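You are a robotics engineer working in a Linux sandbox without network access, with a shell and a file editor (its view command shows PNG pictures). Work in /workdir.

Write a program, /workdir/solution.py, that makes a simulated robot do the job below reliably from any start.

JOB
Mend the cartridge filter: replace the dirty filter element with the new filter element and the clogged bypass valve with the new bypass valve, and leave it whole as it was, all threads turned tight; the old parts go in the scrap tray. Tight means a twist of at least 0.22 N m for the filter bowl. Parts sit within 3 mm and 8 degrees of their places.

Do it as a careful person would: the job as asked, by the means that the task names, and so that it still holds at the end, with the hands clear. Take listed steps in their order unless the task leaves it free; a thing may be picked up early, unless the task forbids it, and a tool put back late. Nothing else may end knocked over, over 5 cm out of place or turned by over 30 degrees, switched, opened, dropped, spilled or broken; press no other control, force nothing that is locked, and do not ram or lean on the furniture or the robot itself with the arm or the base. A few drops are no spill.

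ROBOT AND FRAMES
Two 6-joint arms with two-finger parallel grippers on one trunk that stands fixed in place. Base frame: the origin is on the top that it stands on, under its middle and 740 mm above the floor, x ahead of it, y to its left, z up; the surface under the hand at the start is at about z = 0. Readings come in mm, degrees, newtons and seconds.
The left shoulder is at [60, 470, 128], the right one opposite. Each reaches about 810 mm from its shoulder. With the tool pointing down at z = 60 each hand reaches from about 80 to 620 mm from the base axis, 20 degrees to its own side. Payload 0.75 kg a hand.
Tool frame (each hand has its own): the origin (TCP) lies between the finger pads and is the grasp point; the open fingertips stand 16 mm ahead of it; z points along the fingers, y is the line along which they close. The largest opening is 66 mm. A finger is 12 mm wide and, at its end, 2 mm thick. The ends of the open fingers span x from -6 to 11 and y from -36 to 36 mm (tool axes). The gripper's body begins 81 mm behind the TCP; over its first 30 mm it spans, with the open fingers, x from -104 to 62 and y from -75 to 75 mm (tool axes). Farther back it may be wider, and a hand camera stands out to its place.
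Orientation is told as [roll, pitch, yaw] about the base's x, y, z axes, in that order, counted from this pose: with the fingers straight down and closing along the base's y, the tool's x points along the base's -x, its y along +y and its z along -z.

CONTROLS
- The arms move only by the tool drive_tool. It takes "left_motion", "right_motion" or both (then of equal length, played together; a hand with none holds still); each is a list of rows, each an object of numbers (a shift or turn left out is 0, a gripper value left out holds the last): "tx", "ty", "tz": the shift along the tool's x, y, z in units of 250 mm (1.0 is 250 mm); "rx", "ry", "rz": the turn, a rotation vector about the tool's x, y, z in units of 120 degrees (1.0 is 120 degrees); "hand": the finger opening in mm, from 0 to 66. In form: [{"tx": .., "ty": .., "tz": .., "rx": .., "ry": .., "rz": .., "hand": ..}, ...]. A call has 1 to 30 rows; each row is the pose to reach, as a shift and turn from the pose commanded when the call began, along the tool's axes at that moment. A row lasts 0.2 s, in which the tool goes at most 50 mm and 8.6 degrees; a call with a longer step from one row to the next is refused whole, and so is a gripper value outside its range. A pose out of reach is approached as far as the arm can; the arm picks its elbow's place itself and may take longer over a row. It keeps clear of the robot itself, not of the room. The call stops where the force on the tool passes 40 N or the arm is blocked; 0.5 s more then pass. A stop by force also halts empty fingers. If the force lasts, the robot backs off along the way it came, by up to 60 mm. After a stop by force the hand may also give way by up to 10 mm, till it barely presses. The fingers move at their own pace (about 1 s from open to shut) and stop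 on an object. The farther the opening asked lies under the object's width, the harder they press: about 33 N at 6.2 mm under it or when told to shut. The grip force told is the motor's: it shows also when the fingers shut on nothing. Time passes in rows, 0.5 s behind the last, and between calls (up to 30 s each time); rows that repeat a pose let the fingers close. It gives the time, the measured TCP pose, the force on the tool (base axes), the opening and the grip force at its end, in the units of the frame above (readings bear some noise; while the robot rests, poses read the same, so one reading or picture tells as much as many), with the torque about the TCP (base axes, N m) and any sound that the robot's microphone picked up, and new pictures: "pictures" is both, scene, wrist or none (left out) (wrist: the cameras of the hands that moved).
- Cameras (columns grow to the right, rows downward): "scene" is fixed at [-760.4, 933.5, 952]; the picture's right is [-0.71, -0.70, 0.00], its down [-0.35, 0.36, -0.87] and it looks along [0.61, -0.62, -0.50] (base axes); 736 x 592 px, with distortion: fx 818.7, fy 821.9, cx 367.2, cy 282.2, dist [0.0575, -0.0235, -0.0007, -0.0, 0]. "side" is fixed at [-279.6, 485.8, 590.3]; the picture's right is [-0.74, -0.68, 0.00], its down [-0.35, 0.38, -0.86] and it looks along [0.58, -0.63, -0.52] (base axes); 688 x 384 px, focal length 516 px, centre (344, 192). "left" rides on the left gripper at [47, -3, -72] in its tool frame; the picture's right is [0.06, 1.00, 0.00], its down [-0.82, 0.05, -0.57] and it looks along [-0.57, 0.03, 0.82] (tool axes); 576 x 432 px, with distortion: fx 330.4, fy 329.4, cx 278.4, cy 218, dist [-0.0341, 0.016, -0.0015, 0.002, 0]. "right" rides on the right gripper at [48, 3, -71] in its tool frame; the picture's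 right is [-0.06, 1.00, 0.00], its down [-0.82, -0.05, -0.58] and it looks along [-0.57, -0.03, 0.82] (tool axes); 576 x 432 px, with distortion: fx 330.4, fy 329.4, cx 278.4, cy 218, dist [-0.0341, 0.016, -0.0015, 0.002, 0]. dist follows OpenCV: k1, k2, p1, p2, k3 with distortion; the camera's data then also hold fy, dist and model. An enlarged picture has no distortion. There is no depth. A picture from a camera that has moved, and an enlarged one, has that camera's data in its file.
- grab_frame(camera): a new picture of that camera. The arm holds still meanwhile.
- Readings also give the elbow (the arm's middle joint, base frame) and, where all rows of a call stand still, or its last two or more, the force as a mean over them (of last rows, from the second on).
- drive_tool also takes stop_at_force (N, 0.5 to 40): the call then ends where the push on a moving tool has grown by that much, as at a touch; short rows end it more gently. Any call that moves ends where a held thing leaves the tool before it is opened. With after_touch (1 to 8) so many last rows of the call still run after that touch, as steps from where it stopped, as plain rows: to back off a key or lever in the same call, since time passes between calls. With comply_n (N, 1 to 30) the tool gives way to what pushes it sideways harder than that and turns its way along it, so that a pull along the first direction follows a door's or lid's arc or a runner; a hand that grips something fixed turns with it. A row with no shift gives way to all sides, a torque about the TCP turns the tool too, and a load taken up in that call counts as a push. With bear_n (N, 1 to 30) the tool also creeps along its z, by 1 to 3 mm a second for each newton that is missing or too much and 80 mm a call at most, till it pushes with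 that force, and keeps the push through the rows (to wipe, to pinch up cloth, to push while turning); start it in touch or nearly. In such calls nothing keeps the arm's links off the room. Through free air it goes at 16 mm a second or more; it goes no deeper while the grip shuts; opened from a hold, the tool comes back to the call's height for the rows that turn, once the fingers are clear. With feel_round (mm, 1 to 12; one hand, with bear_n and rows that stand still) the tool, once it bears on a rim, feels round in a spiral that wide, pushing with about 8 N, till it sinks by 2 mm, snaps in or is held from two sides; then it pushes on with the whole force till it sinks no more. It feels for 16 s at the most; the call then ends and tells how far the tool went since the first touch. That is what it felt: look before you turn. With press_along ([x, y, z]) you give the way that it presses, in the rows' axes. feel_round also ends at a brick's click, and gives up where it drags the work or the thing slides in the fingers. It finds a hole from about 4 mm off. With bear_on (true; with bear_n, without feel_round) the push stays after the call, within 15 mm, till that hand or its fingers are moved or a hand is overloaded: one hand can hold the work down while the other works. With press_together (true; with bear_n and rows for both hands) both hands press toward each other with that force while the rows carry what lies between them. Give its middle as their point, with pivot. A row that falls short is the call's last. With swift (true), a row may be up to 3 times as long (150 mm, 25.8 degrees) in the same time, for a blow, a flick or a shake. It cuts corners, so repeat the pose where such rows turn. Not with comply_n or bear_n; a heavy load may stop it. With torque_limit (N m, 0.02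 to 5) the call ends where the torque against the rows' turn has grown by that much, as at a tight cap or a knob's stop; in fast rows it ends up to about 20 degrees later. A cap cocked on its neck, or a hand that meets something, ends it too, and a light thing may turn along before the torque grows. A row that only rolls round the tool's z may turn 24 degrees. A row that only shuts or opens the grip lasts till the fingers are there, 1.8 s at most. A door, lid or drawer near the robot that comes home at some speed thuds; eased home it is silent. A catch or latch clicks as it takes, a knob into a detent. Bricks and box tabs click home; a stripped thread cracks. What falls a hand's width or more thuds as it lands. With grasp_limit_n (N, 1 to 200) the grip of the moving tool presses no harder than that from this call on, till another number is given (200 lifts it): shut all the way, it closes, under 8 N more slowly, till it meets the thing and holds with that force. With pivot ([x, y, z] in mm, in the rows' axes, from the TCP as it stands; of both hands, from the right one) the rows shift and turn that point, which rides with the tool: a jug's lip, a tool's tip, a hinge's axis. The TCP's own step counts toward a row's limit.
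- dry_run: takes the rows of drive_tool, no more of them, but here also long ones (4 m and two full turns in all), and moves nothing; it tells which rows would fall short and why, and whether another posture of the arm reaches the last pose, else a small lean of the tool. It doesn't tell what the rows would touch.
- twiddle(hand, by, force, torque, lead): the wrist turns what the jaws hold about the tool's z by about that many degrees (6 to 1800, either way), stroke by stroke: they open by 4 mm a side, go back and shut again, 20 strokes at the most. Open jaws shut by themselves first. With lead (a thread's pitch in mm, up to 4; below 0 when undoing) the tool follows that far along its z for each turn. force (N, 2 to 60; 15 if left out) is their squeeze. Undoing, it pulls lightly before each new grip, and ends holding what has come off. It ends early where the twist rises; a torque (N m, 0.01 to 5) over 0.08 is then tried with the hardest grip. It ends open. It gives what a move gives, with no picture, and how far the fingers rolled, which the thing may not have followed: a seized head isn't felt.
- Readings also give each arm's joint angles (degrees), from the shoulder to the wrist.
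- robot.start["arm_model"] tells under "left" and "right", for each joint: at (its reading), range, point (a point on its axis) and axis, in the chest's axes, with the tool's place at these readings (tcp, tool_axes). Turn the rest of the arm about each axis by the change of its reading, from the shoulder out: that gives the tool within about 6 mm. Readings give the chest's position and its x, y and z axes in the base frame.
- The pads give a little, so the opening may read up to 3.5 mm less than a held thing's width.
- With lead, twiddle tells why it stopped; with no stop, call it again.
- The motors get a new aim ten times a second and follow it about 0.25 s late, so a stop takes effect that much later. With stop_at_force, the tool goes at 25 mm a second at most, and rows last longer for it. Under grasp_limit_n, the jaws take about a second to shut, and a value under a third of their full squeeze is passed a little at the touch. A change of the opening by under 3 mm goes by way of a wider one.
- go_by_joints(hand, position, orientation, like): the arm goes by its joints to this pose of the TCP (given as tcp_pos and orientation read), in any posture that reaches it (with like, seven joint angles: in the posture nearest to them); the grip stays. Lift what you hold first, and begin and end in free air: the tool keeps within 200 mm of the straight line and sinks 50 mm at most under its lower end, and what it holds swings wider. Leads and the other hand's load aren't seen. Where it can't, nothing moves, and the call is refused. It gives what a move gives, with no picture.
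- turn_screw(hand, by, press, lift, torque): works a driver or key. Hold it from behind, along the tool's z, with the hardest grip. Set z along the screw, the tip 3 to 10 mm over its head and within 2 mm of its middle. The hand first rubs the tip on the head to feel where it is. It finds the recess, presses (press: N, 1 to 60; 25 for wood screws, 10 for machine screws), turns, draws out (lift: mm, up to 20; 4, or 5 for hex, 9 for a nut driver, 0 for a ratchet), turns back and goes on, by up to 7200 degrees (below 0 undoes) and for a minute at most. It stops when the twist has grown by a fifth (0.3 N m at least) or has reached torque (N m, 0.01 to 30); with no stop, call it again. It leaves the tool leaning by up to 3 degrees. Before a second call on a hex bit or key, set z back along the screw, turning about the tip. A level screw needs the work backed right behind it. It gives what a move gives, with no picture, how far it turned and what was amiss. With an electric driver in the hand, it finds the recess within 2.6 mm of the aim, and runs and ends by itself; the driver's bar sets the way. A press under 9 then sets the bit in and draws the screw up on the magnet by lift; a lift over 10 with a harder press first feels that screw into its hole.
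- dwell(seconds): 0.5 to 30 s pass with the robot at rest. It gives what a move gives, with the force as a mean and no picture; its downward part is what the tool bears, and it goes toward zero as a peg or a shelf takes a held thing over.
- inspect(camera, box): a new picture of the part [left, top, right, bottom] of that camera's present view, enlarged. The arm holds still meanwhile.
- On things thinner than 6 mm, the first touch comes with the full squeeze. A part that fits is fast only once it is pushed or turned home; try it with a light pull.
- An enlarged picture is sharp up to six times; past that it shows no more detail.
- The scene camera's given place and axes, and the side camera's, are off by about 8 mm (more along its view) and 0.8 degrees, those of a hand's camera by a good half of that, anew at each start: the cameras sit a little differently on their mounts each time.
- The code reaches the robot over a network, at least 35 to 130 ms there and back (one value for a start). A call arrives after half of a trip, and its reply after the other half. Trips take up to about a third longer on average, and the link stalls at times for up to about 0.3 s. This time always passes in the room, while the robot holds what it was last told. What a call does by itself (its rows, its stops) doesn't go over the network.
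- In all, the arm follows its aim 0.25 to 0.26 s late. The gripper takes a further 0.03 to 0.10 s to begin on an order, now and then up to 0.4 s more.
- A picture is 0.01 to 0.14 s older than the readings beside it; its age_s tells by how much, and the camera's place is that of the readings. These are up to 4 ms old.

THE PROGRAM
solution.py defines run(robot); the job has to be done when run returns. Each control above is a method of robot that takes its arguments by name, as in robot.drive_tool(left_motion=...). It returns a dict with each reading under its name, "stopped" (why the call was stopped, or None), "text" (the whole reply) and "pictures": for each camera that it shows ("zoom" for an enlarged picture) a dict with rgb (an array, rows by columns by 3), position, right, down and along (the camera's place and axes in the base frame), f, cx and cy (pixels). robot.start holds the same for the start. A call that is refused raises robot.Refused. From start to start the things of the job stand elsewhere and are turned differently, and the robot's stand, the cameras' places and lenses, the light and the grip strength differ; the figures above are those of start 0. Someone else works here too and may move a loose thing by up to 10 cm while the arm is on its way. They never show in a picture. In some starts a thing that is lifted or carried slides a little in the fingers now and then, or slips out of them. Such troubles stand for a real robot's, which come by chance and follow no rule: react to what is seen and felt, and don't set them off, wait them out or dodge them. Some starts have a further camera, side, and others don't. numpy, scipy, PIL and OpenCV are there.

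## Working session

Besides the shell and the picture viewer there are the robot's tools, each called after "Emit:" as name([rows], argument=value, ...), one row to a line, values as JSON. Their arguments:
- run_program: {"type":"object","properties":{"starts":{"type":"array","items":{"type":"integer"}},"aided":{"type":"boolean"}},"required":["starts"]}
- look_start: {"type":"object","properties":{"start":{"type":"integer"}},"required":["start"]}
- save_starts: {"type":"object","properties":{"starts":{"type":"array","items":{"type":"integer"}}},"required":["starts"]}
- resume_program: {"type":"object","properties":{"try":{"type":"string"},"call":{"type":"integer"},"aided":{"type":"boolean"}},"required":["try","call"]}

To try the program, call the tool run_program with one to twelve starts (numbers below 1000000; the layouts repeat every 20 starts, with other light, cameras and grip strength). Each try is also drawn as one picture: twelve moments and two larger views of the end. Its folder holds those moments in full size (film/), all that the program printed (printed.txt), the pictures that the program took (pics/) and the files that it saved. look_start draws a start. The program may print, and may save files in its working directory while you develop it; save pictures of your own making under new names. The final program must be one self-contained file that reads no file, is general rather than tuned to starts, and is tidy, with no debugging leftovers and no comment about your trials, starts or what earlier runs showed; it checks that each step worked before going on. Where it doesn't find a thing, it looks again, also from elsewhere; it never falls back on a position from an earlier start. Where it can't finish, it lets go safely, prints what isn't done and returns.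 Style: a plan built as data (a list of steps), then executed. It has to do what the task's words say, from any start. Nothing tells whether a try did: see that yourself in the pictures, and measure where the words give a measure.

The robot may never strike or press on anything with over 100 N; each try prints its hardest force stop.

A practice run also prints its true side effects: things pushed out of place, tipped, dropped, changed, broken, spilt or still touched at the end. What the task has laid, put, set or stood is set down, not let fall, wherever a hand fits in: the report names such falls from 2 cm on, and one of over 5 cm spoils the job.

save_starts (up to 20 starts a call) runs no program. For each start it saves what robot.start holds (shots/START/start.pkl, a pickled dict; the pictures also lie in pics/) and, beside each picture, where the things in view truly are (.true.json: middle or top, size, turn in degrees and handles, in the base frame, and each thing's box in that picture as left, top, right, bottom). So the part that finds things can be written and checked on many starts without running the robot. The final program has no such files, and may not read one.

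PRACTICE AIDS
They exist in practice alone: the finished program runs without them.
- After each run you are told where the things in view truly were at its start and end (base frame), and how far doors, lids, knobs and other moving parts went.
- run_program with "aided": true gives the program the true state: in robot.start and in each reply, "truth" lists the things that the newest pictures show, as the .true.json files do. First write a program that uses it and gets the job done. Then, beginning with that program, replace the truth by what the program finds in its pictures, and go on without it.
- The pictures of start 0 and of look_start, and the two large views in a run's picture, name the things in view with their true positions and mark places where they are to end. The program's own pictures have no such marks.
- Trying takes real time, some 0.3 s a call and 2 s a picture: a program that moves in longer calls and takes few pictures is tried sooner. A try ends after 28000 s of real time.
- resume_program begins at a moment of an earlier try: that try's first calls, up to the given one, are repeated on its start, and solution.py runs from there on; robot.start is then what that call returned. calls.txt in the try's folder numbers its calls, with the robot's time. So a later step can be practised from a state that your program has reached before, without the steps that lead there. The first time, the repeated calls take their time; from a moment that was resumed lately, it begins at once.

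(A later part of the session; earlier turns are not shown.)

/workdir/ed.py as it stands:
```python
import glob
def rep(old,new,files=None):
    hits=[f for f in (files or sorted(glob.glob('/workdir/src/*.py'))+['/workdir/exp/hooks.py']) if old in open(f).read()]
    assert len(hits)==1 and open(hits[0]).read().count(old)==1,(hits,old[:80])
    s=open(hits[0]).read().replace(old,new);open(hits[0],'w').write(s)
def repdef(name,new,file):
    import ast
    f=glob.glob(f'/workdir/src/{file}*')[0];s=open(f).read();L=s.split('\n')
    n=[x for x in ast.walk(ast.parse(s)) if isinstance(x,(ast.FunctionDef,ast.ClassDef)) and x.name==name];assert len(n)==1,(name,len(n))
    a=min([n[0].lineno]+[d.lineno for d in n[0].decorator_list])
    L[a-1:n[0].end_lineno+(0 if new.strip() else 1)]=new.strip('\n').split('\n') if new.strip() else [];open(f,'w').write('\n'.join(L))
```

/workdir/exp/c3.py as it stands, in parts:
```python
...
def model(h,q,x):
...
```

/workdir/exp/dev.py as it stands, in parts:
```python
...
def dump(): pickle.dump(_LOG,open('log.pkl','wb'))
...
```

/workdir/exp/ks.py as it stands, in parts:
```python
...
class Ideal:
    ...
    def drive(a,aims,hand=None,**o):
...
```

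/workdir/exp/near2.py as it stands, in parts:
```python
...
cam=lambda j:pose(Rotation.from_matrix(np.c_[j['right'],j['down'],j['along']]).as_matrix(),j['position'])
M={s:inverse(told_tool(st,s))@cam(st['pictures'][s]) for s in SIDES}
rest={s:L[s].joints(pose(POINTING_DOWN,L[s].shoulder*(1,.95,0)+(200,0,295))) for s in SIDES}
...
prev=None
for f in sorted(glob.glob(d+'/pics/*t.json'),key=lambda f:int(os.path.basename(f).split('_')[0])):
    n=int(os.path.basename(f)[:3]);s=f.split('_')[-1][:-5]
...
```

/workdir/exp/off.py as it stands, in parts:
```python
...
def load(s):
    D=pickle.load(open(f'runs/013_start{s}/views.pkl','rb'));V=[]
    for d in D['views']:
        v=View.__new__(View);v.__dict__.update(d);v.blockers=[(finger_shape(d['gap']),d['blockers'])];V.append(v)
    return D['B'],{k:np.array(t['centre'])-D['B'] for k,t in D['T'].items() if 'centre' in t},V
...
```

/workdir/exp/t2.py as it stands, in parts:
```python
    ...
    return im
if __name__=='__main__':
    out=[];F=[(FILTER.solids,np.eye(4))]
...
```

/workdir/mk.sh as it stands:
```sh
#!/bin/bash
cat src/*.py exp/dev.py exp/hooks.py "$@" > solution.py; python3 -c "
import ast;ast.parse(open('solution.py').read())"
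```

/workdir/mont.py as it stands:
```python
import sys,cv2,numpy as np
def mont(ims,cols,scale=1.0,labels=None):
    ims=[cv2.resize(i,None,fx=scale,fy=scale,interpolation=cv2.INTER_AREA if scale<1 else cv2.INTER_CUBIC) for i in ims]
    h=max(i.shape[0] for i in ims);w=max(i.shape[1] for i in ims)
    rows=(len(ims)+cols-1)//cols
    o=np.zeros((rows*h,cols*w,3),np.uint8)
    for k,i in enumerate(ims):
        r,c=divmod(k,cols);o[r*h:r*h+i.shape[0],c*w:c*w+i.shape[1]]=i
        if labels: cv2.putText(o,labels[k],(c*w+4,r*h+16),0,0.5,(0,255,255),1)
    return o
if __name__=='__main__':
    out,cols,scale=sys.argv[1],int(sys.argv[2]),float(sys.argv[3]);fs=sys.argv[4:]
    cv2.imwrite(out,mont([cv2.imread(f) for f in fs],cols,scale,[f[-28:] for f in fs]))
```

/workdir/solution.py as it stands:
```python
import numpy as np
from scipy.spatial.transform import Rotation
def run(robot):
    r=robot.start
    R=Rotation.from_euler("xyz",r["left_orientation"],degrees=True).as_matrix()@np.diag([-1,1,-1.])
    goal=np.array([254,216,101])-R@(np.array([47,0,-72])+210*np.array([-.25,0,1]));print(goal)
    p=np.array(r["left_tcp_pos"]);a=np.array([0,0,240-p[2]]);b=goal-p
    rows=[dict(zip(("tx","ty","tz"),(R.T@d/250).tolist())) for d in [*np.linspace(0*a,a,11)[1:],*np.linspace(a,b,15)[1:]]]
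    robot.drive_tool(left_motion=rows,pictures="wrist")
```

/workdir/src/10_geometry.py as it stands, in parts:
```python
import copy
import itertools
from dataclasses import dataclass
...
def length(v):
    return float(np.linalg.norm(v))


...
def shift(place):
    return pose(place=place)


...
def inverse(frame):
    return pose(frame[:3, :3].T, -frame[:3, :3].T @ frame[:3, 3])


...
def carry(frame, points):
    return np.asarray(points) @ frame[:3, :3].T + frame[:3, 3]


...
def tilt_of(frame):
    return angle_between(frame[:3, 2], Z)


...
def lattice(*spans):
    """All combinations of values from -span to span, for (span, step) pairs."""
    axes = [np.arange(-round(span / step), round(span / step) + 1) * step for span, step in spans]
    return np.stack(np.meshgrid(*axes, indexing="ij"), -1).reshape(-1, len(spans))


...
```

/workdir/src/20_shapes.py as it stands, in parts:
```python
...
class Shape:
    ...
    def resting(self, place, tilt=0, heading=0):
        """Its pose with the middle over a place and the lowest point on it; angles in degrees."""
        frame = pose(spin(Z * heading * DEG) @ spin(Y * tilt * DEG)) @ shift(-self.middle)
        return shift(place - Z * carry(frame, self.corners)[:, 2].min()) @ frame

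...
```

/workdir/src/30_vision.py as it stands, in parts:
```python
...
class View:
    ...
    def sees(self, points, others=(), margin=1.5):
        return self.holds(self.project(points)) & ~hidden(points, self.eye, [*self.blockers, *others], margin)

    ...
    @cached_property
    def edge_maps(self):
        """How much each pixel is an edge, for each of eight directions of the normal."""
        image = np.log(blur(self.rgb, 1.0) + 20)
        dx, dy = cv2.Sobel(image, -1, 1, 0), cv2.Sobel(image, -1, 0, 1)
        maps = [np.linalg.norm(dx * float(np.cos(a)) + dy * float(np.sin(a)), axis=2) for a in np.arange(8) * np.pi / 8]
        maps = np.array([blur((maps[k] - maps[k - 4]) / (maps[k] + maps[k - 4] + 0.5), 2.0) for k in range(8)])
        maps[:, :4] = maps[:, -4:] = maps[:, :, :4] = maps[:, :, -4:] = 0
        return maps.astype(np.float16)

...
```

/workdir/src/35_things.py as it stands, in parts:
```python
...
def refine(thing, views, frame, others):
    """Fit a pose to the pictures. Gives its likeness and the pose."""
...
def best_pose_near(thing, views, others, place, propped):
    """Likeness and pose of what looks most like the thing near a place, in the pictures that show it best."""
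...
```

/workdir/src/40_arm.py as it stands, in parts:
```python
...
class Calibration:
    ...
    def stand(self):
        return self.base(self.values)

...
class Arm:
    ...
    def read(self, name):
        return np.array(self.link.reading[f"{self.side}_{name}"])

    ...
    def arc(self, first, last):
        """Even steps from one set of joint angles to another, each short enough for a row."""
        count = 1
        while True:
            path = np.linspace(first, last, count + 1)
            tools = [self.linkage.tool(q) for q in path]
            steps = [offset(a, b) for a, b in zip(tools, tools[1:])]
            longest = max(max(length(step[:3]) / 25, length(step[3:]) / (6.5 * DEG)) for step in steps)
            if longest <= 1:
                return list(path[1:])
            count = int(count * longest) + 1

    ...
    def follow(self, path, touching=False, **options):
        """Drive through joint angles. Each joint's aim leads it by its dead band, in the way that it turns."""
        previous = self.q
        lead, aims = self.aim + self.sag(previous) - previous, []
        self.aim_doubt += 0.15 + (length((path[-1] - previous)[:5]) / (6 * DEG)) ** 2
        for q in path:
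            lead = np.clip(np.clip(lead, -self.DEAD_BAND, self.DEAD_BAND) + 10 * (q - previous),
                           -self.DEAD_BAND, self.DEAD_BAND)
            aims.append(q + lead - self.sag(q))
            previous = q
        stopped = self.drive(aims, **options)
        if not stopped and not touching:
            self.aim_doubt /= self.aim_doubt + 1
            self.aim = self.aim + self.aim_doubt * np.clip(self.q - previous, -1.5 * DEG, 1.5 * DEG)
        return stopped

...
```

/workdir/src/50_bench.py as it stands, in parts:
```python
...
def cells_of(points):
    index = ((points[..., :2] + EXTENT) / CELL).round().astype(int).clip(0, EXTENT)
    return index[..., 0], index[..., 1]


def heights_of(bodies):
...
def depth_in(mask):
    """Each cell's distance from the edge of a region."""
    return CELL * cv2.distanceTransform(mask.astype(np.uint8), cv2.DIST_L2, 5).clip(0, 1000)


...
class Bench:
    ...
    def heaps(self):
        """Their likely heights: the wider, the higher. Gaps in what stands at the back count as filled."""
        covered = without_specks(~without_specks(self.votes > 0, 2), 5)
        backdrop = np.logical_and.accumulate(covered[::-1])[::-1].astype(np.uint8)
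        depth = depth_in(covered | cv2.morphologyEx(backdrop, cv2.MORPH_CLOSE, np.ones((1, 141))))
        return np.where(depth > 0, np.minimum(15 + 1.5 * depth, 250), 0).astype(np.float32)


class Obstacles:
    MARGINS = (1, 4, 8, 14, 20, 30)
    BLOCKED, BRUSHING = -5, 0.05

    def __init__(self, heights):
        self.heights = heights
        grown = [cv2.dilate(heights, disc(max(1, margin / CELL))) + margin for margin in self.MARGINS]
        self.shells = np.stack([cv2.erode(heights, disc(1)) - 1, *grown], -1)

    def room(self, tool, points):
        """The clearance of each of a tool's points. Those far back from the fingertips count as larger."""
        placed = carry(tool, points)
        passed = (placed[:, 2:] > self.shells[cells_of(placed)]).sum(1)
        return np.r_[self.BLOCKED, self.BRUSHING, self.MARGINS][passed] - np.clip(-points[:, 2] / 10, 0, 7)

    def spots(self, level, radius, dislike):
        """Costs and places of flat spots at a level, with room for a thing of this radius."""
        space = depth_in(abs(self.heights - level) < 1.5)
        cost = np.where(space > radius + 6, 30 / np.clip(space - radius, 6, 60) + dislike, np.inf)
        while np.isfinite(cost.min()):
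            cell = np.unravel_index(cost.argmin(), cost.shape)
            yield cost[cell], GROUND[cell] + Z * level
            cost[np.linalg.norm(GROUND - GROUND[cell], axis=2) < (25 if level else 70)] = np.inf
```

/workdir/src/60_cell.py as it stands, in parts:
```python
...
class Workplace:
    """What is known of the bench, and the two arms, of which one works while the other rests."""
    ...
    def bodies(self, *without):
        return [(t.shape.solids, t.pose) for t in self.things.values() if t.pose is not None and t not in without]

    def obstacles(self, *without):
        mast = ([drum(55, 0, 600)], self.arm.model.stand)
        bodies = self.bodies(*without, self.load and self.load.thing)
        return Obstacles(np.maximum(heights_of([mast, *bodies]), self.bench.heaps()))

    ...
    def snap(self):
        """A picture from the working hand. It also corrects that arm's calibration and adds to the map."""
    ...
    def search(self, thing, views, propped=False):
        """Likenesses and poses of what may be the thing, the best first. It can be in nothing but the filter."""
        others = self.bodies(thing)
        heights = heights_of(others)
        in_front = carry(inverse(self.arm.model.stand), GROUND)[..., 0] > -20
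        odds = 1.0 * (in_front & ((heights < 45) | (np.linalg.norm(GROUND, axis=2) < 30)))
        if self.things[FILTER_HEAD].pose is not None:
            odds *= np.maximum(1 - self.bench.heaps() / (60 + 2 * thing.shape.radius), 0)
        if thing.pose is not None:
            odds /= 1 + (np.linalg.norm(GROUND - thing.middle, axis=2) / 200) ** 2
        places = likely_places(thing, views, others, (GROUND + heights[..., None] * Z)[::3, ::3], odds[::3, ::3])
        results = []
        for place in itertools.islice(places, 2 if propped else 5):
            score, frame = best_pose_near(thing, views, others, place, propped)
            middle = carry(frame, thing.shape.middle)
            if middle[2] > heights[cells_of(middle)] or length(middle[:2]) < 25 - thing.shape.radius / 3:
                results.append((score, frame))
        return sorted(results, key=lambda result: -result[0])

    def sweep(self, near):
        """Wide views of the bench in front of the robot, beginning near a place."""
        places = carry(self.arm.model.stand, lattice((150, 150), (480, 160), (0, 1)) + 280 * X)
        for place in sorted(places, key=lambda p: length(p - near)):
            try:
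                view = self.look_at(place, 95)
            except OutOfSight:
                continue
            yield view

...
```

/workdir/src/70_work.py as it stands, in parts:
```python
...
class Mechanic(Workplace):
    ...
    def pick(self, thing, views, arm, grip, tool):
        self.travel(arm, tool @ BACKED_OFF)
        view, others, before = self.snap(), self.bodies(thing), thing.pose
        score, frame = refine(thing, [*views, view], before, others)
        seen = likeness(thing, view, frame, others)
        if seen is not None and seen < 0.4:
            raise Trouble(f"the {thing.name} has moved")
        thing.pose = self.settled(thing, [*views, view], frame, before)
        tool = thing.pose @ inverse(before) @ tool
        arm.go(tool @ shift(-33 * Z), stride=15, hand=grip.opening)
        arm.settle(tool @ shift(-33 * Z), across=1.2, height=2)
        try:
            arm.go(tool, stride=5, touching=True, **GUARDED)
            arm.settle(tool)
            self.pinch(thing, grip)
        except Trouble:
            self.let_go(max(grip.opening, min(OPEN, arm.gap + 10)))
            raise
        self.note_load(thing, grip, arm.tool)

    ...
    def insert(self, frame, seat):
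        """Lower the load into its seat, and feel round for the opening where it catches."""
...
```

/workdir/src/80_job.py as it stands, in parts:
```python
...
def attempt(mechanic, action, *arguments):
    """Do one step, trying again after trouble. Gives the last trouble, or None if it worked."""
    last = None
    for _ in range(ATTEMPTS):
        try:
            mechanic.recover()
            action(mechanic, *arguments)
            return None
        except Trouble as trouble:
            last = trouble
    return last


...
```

View /workdir/runs/041_start7005/film.png

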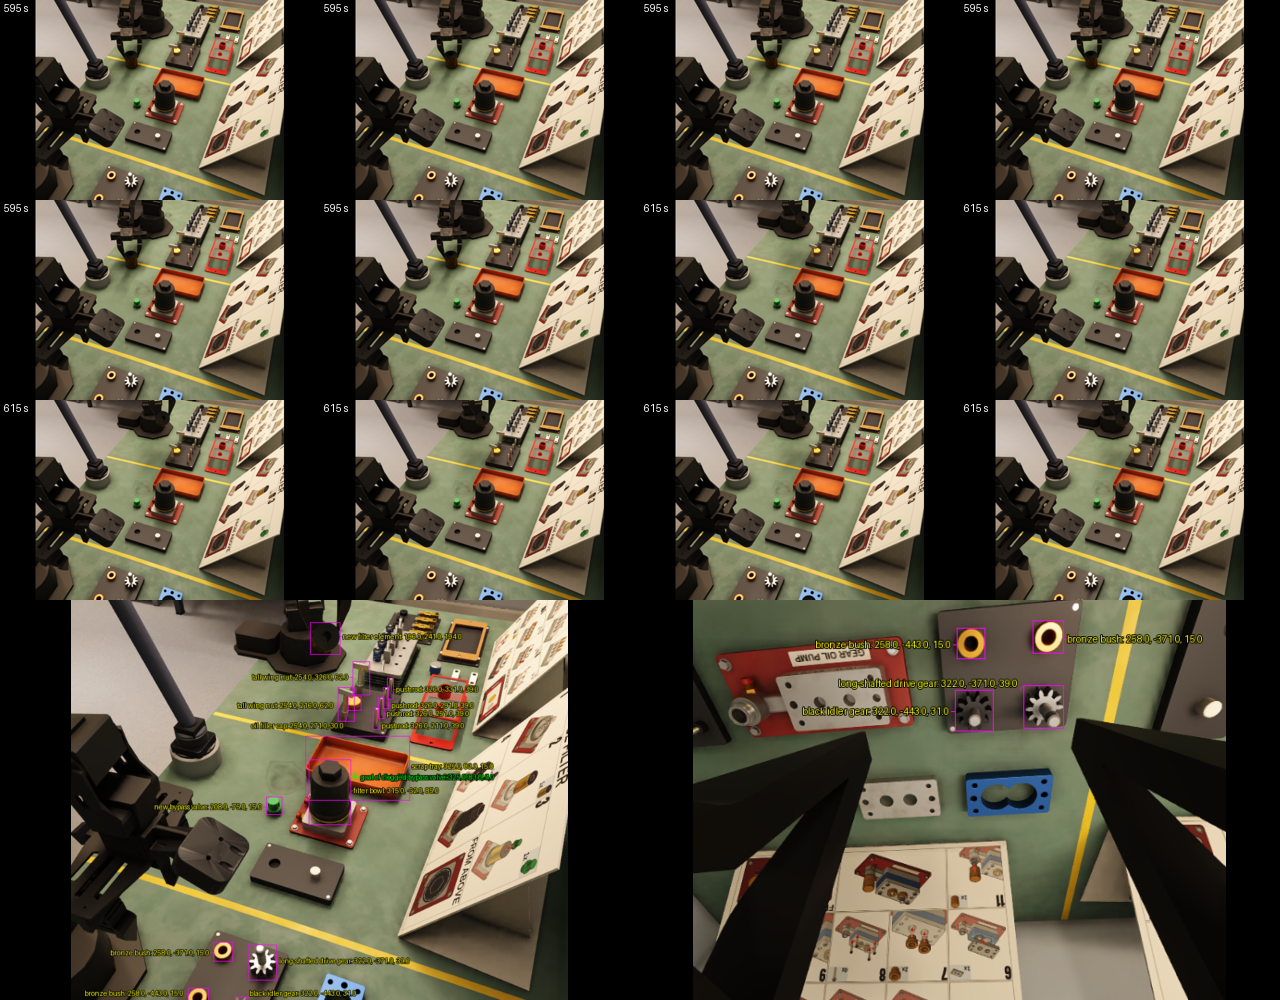

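```bash
cd /workdir; cat > /tmp/e1.py <<'E'
import sys;sys.path.insert(0,'/workdir')
from ed import *
rep("(6.5 * DEG)","(6 * DEG)")
rep("stopped = self.drive(aims, **options)","stopped = self.drive(self.arc(self.aim, aims[0]) + aims[1:], **options)")
rep("import copy\nimport itertools",'''"""Mend the cartridge filter: new element and bypass valve in, old ones in the scrap tray, bowl tight.

The hands' cameras find each thing by fitting its shape to the pictures, and calibrate the arms on the filter.
The steps are listed in PLAN, at the end.
"""
import copy
import itertools''')
rep("        except Trouble as trouble:\n            last","        except (Trouble, np.linalg.LinAlgError) as trouble:\n            last")
rep("score, frame = refine(thing, [*views, view], before, others)","_, frame = refine(thing, [*views, view], before, others)")
rep('''class Obstacles:
    MARGINS = (1, 4, 8, 14, 20, 30)
    BLOCKED, BRUSHING = -5, 0.05

    def __init__(self, heights):
        self.heights = heights
''','''class Obstacles:
    """The known things and the heaps. Something thin and tall may stick out of a heap anywhere."""

    MARGINS = (1, 4, 8, 14, 20, 30)
    BLOCKED, BRUSHING, RISKY = -5, 0.05, 2
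    TALL = 130

    def __init__(self, known, heaps):
        self.heights = heights = np.maximum(known, heaps)
        self.risky_below = self.TALL * (depth_in(heaps == 0) < 6)
''')
rep('''        passed = (placed[:, 2:] > self.shells[cells_of(placed)]).sum(1)
        return np.r_[self.BLOCKED, self.BRUSHING, self.MARGINS][passed] - np.clip(-points[:, 2] / 10, 0, 7)
''','''        cells = cells_of(placed)
        passed = (placed[:, 2:] > self.shells[cells]).sum(1)
        room = np.r_[self.BLOCKED, self.BRUSHING, self.MARGINS][passed] - np.clip(-points[:, 2] / 10, 0, 7)
        return np.where(placed[:, 2] < self.risky_below[cells], np.minimum(room, self.RISKY), room)
''')
rep("Obstacles(np.maximum(heights_of([mast, *bodies]), self.bench.heaps()))","Obstacles(heights_of([mast, *bodies]), self.bench.heaps())")
E
python3 /tmp/e1.py
cat > exp/pr.py <<'E'
# rebuild the state of an unlogged try from its pictures alone
import sys,glob,json,os,pickle
sys.path.insert(0,'/workdir')
exec(''.join(open(f).read() for f in sorted(glob.glob('/workdir/src/*.py'))))
np.set_printoptions(precision=1,suppress=True,linewidth=200)
d='runs/032_start7016'
st=pickle.load(open('runs/033_start7016/log.pkl','rb'))[0][2]
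def pic(f):
    j=json.load(open(f));j['rgb']=cv2.imread(f[:-4]+'png')[...,::-1];return j
st['pictures']={s:pic(f'{d}/pics/000_{s}.json') for s in SIDES}
F=[f for f in sorted(glob.glob(d+'/pics/*t.json'),key=lambda f:int(os.path.basename(f).split('_')[0])) if '/000_' not in f]
side=lambda f:f.split('_')[-1][:-5];num=lambda f:int(os.path.basename(f).split('_')[0])
class R:
    start=st;Refused=KeyError
    def grab_frame(s,camera):
        f=F.pop(0);assert side(f)==camera,f;s.n=num(f);return {'pictures':{camera:pic(f)}}
def la(m,*a,**k):
    m.arm=m.arms[SIDES.index(side(F[0]))];return m.snap()
if __name__=='__main__':
    Arm.go=lambda *a,**k:None
    Workplace.look_at=la
    r=R();m=Mechanic(r)
    for _,act,*a in PLAN[:4]: act(m,*a);print(_,r.n)
    while num(F[0])<150: la(m)
    m.things[FILTER_HEAD].shape=HEAD
    for name in (OLD_ELEMENT, OLD_VALVE): m.things[name].pose = shift(Z * SEATS[m.things[name].shape].level)
    V={}
    while num(F[0])<766:
        v=la(m);V[r.n]=v
        if r.n==178: votes=m.bench.votes.copy()
        for a in m.arms: a.model.sightings=a.model.sightings[:40]
        for k in ('edge_maps','tones'): v.__dict__.pop(k,None)
    for a in m.arms: a.model.sightings=[]
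    pickle.dump((m,V,votes),open('st/7016.pkl','wb'))
E
export OMP_NUM_THREADS=1; time python3 exp/pr.py
```

```text
find the filter 53
find the scrap tray and the new parts 75
have the new bypass valve stand upright 85
have the new filter element stand upright 90
real	2m5.503s
user	2m3.850s
sys	0m2.019s
```

```bash
cd /workdir; cat > exp/pr2.py <<'E'
import sys,pickle
sys.path.insert(0,'/workdir')
from mont import mont
import glob
exec(''.join(open(f).read() for f in sorted(glob.glob('/workdir/src/*.py'))))
np.set_printoptions(precision=1,suppress=True,linewidth=200)
m,V,votes=pickle.load(open('st/7016.pkl','rb'))
bowl=m.things[FILTER_BOWL]
E
cat > /tmp/t.py <<'E'
exec(open('exp/pr2.py').read())
print(m.arm.model.stand[:3,3])
o=m.bodies(bowl)
p=carry(m.arm.model.stand,[-10,-300,0])*(1,1,0)
s,f=best_pose_near(bowl,[V[754],V[756]],o,p,False);print(s,carry(f,BOWL.middle),carry(inverse(m.arm.model.stand)@f,BOWL.middle),tilt_of(f)/DEG)
mid=carry(f,BOWL.middle)
m.bench.votes=votes
H=m.obstacles().heights;print('heap',m.bench.heaps()[cells_of(mid)])
im=cv2.cvtColor(np.sqrt(H.clip(0,250)*260).astype(np.uint8),cv2.COLOR_GRAY2BGR);cv2.circle(im,tuple(int(x) for x in cells_of(mid))[::-1],6,(0,0,255),2)
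ims=[cv2.resize(im[::-1,::-1],(576,384))];lab=['map']
L=[n for n,v in V.items() if v.sees(mid[None]).all()]
print(L)
for n in L[:11]: ims.append(V[n].rgb[...,::-1]);lab.append(str(n))
cv2.imwrite('v/m.png',mont(ims,3,0.75,lab))
bowl.pose=BOWL.resting(np.array([-100,-150,0.]))
for n in L[:11]: print(n,round(length(V[n].eye-mid)),refine(bowl,[V[n]],f,o)[0],[(round(float(s),2),carry(x,BOWL.middle).round()) for s,x in m.search(bowl,[V[n]])[:3]])
E
export OMP_NUM_THREADS=1; time python3 /tmp/t.py
```

```text
Traceback (most recent call last):
  File "/tmp/t.py", line 1, in <module>
    exec(open('exp/pr2.py').read())
    ~~~~^^^^^^^^^^^^^^^^^^^^^^^^^^^
  File "<string>", line 7, in <module>
AttributeError: Can't get attribute 'R' on <module '__main__' from '/tmp/t.py'>

real	0m0.562s
user	0m0.467s
sys	0m0.075s
```

View /workdir/v/m.png

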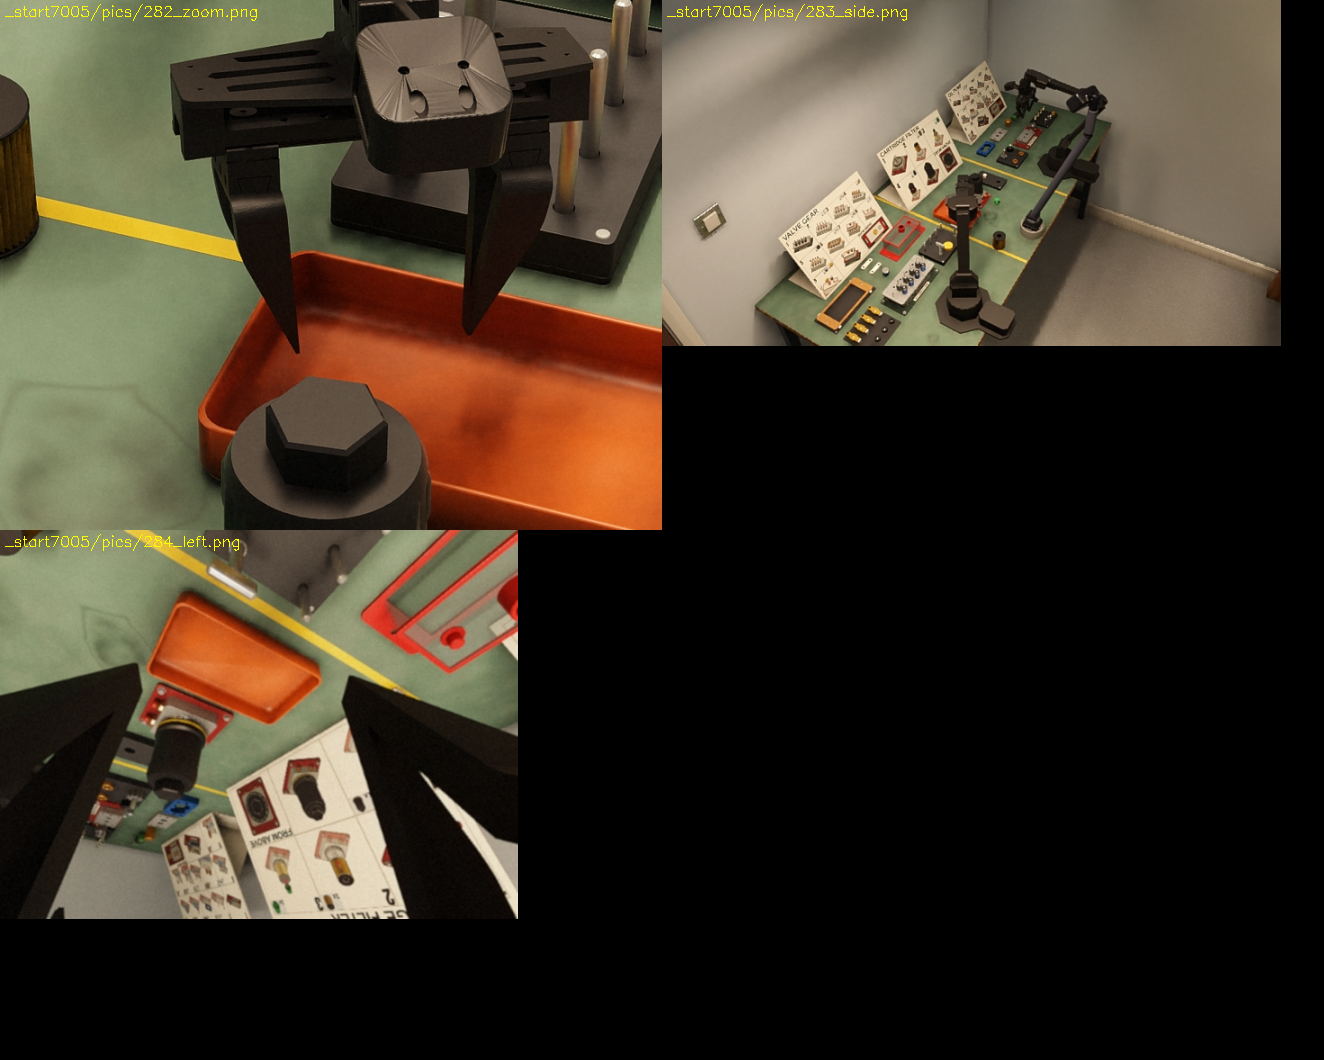

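```bash
cd /workdir; sed -i 's/^m,V,votes=/class R: pass\nm,V,votes=/' exp/pr2.py; export OMP_NUM_THREADS=1; time python3 /tmp/t.py
```

```text
[-325.3   13.9   -3.2]
0.8333333333333334 [-356.4 -304.6   35. ] [ -37.2 -318.3   34.3] 90.63759945492448
heap 63.544197
[161, 174, 265, 276, 294, 374, 400, 417, 420, 426, 428, 434, 470, 473, 508, 513, 515, 557, 570, 643, 703, 707, 738, 740, 746, 748, 750, 752, 756]
161 442 0.20899609068442418 [(0.6, array([ -42., -308.,   36.])), (0.5, array([ -39., -147.,   40.])), (0.35, array([-178., -431.,   37.]))]
174 454 0.25061009533961215 [(0.42, array([-345., -323.,   40.])), (0.33, array([-179., -425.,   34.])), (0.33, array([-179., -426.,   33.]))]
265 446 0.2050058441342627 [(0.63, array([ -43., -309.,   33.])), (0.57, array([ -39., -145.,   37.])), (0.4, array([-179., -434.,   35.]))]
276 405 0.21606470288716842 [(0.41, array([-179., -436.,   37.])), (0.4, array([ -29., -362.,   35.])), (0.29, array([-372., -313.,   35.]))]
294 381 0.029113056233159556 [(0.44, array([ -55., -149.,   37.])), (0.26, array([ -32., -390.,   35.])), (0.23, array([ -31., -327.,   36.]))]
374 506 0.4557838251659672 [(0.59, array([  8., -33.,  72.])), (0.56, array([  -2., -136.,   41.])), (0.54, array([  16., -136.,   41.]))]
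400 633 0.2538106943775478 [(0.37, array([  19., -368.,   40.])), (0.33, array([-183., -420.,   35.])), (0.3, array([-353., -319.,   38.]))]
417 605 0.32697932023549703 [(0.57, array([   1., -106.,   67.])), (0.34, array([ -10., -286.,   41.])), (0.21, array([ -43., -327.,   41.]))]
420 735 0.18068006776305082 [(0.5, array([-19.,  39.,  38.])), (0.2, array([-349., -294.,   37.])), (0.19, array([-352.,  -57.,   42.]))]
426 589 0.2228108156572069 [(0.64, array([  29., -124.,   26.])), (0.37, array([   5., -273.,   37.])), (0.29, array([-380.,  -80.,   34.]))]
428 512 0.3005897413700106 [(0.62, array([ -17., -124.,   29.])), (0.32, array([ -15., -299.,   37.])), (0.28, array([ -39., -346.,   40.]))]
real	0m59.070s
user	0m56.484s
sys	0m2.576s
```

View /workdir/v/m.png

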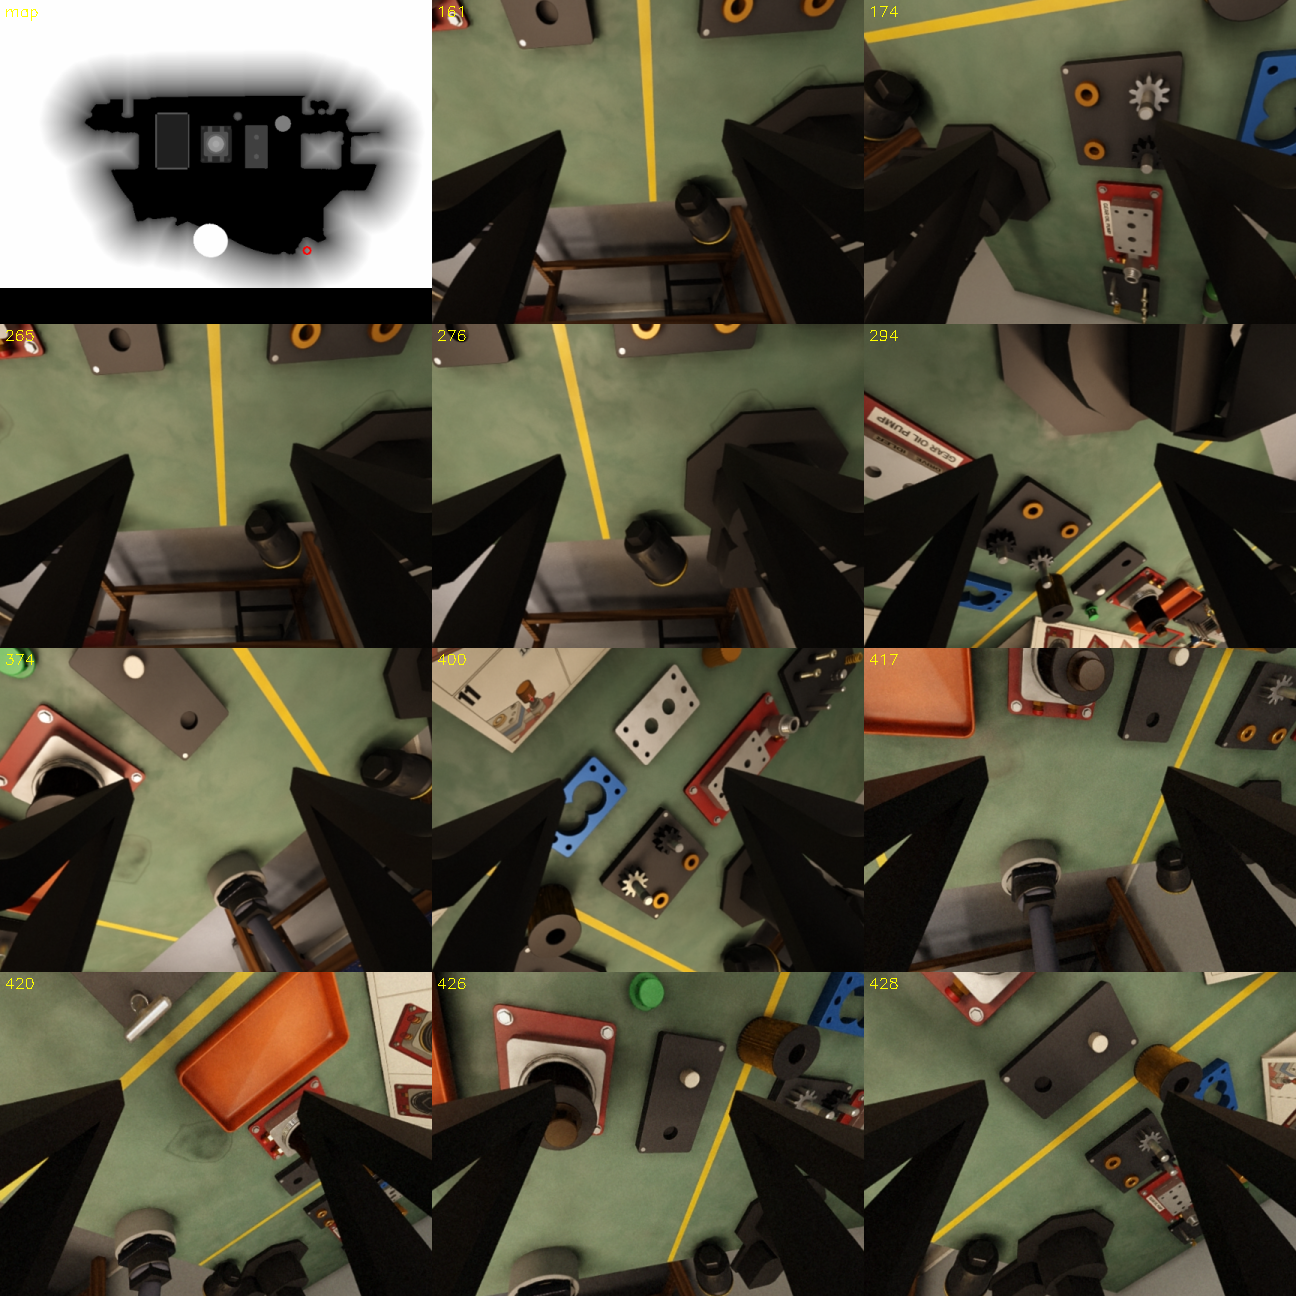

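```bash
cd /workdir; cat > /tmp/e2.py <<'E'
import sys;sys.path.insert(0,'/workdir')
from ed import *
rep("GROUND)[..., 0] > -20","GROUND)[..., 0] > -70")
rep("lattice((150, 150), (480, 160), (0, 1)) + 280 * X)","lattice((200, 200), (480, 160), (0, 1)) + 220 * X)")
E
python3 /tmp/e2.py
cat > /tmp/t.py <<'E'
exec(open('exp/pr2.py').read())
o=m.bodies(bowl)
p=carry(m.arm.model.stand,[-10,-300,0])*(1,1,0)
s,f=best_pose_near(bowl,[V[754],V[756]],o,p,False)
mid=carry(f,BOWL.middle);print(mid)
m.bench.votes=votes
L=[n for n,v in V.items() if v.sees(mid[None]).all() and length(v.eye-mid)<480]
bowl.pose=BOWL.resting(np.array([-100,-150,0.]))
for n in L: print(n,round(length(V[n].eye-mid)),round(best_pose_near(bowl,[V[n]],o,mid*(1,1,0),False)[0],2),[(round(float(s),2),carry(x,BOWL.middle).round()) for s,x in m.search(bowl,[V[n]])[:3]])
cv2.imwrite('v/m.png',mont([V[n].rgb[...,::-1] for n in L[-9:]],3,0.7,[str(n) for n in L[-9:]]))
E
export OMP_NUM_THREADS=1; time python3 /tmp/t.py
```

```text
[-356.4 -304.6   35. ]
161 442 0.32 [(0.6, array([ -42., -308.,   36.])), (0.5, array([ -39., -147.,   40.])), (0.35, array([-178., -431.,   37.]))]
174 454 0.35 [(0.42, array([-345., -323.,   40.])), (0.33, array([-179., -425.,   34.])), (0.33, array([-179., -426.,   33.]))]
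265 446 0.27 [(0.63, array([ -43., -309.,   33.])), (0.57, array([ -39., -145.,   37.])), (0.4, array([-179., -434.,   35.]))]
276 405 0.29 [(0.41, array([-179., -436.,   37.])), (0.4, array([ -29., -362.,   35.])), (0.27, array([-345., -305.,   34.]))]
294 381 0.1 [(0.44, array([ -55., -149.,   37.])), (0.26, array([ -32., -390.,   35.])), (0.23, array([ -31., -327.,   36.]))]
508 398 0 [(0.56, array([ -55., -132.,   53.])), (0.33, array([ -32., -296.,   40.])), (0.31, array([ -29., -340.,   34.]))]
570 474 0.28 [(0.65, array([   7., -155.,   50.])), (0.48, array([-10., -38.,  35.])), (0.46, array([  -1., -324.,   44.]))]
643 471 0.31 [(0.55, array([  21., -169.,   66.])), (0.46, array([  4., -38.,  36.])), (0.43, array([ -40., -333.,   35.]))]
746 258 0.49 [(0.49, array([-354., -303.,   31.])), (0.42, array([ -74., -129.,   36.])), (0.17, array([-309., -405.,   42.]))]
748 277 0.64 [(0.6, array([-354., -304.,   32.])), (0.17, array([-390., -351.,   34.])), (0.14, array([-356., -468.,   36.]))]
750 266 0.68 [(0.54, array([-350., -302.,   32.])), (0.16, array([-357., -327.,   41.])), (0.14, array([-362., -467.,   37.]))]
752 264 0.74 [(0.65, array([-355., -303.,   34.])), (0.39, array([-316.,   -8.,   57.])), (0.34, array([-312.,   81.,   43.]))]
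756 174 0.83 [(0.83, array([-356., -305.,   35.])), (0.15, array([-315., -192.,   40.])), (0.0, array([-246., -366.,   52.]))]
real	1m14.026s
user	1m12.306s
sys	0m1.651s
```

View /workdir/v/m.png

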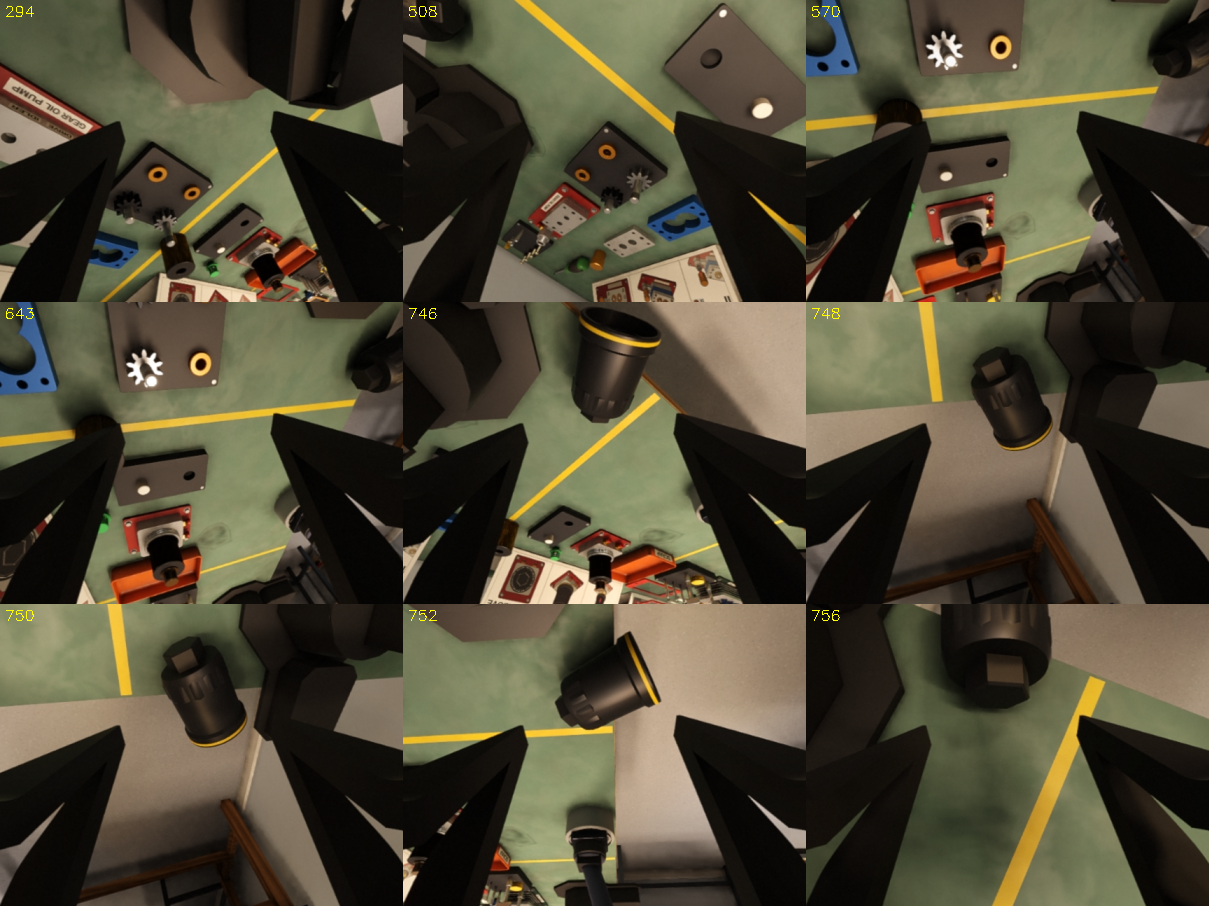

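```bash
cd /workdir; ./mk.sh exp/drop.py; df -h /workdir | tail -1
```

```text
/dev/vda        252G   12G   70G  14% /
```

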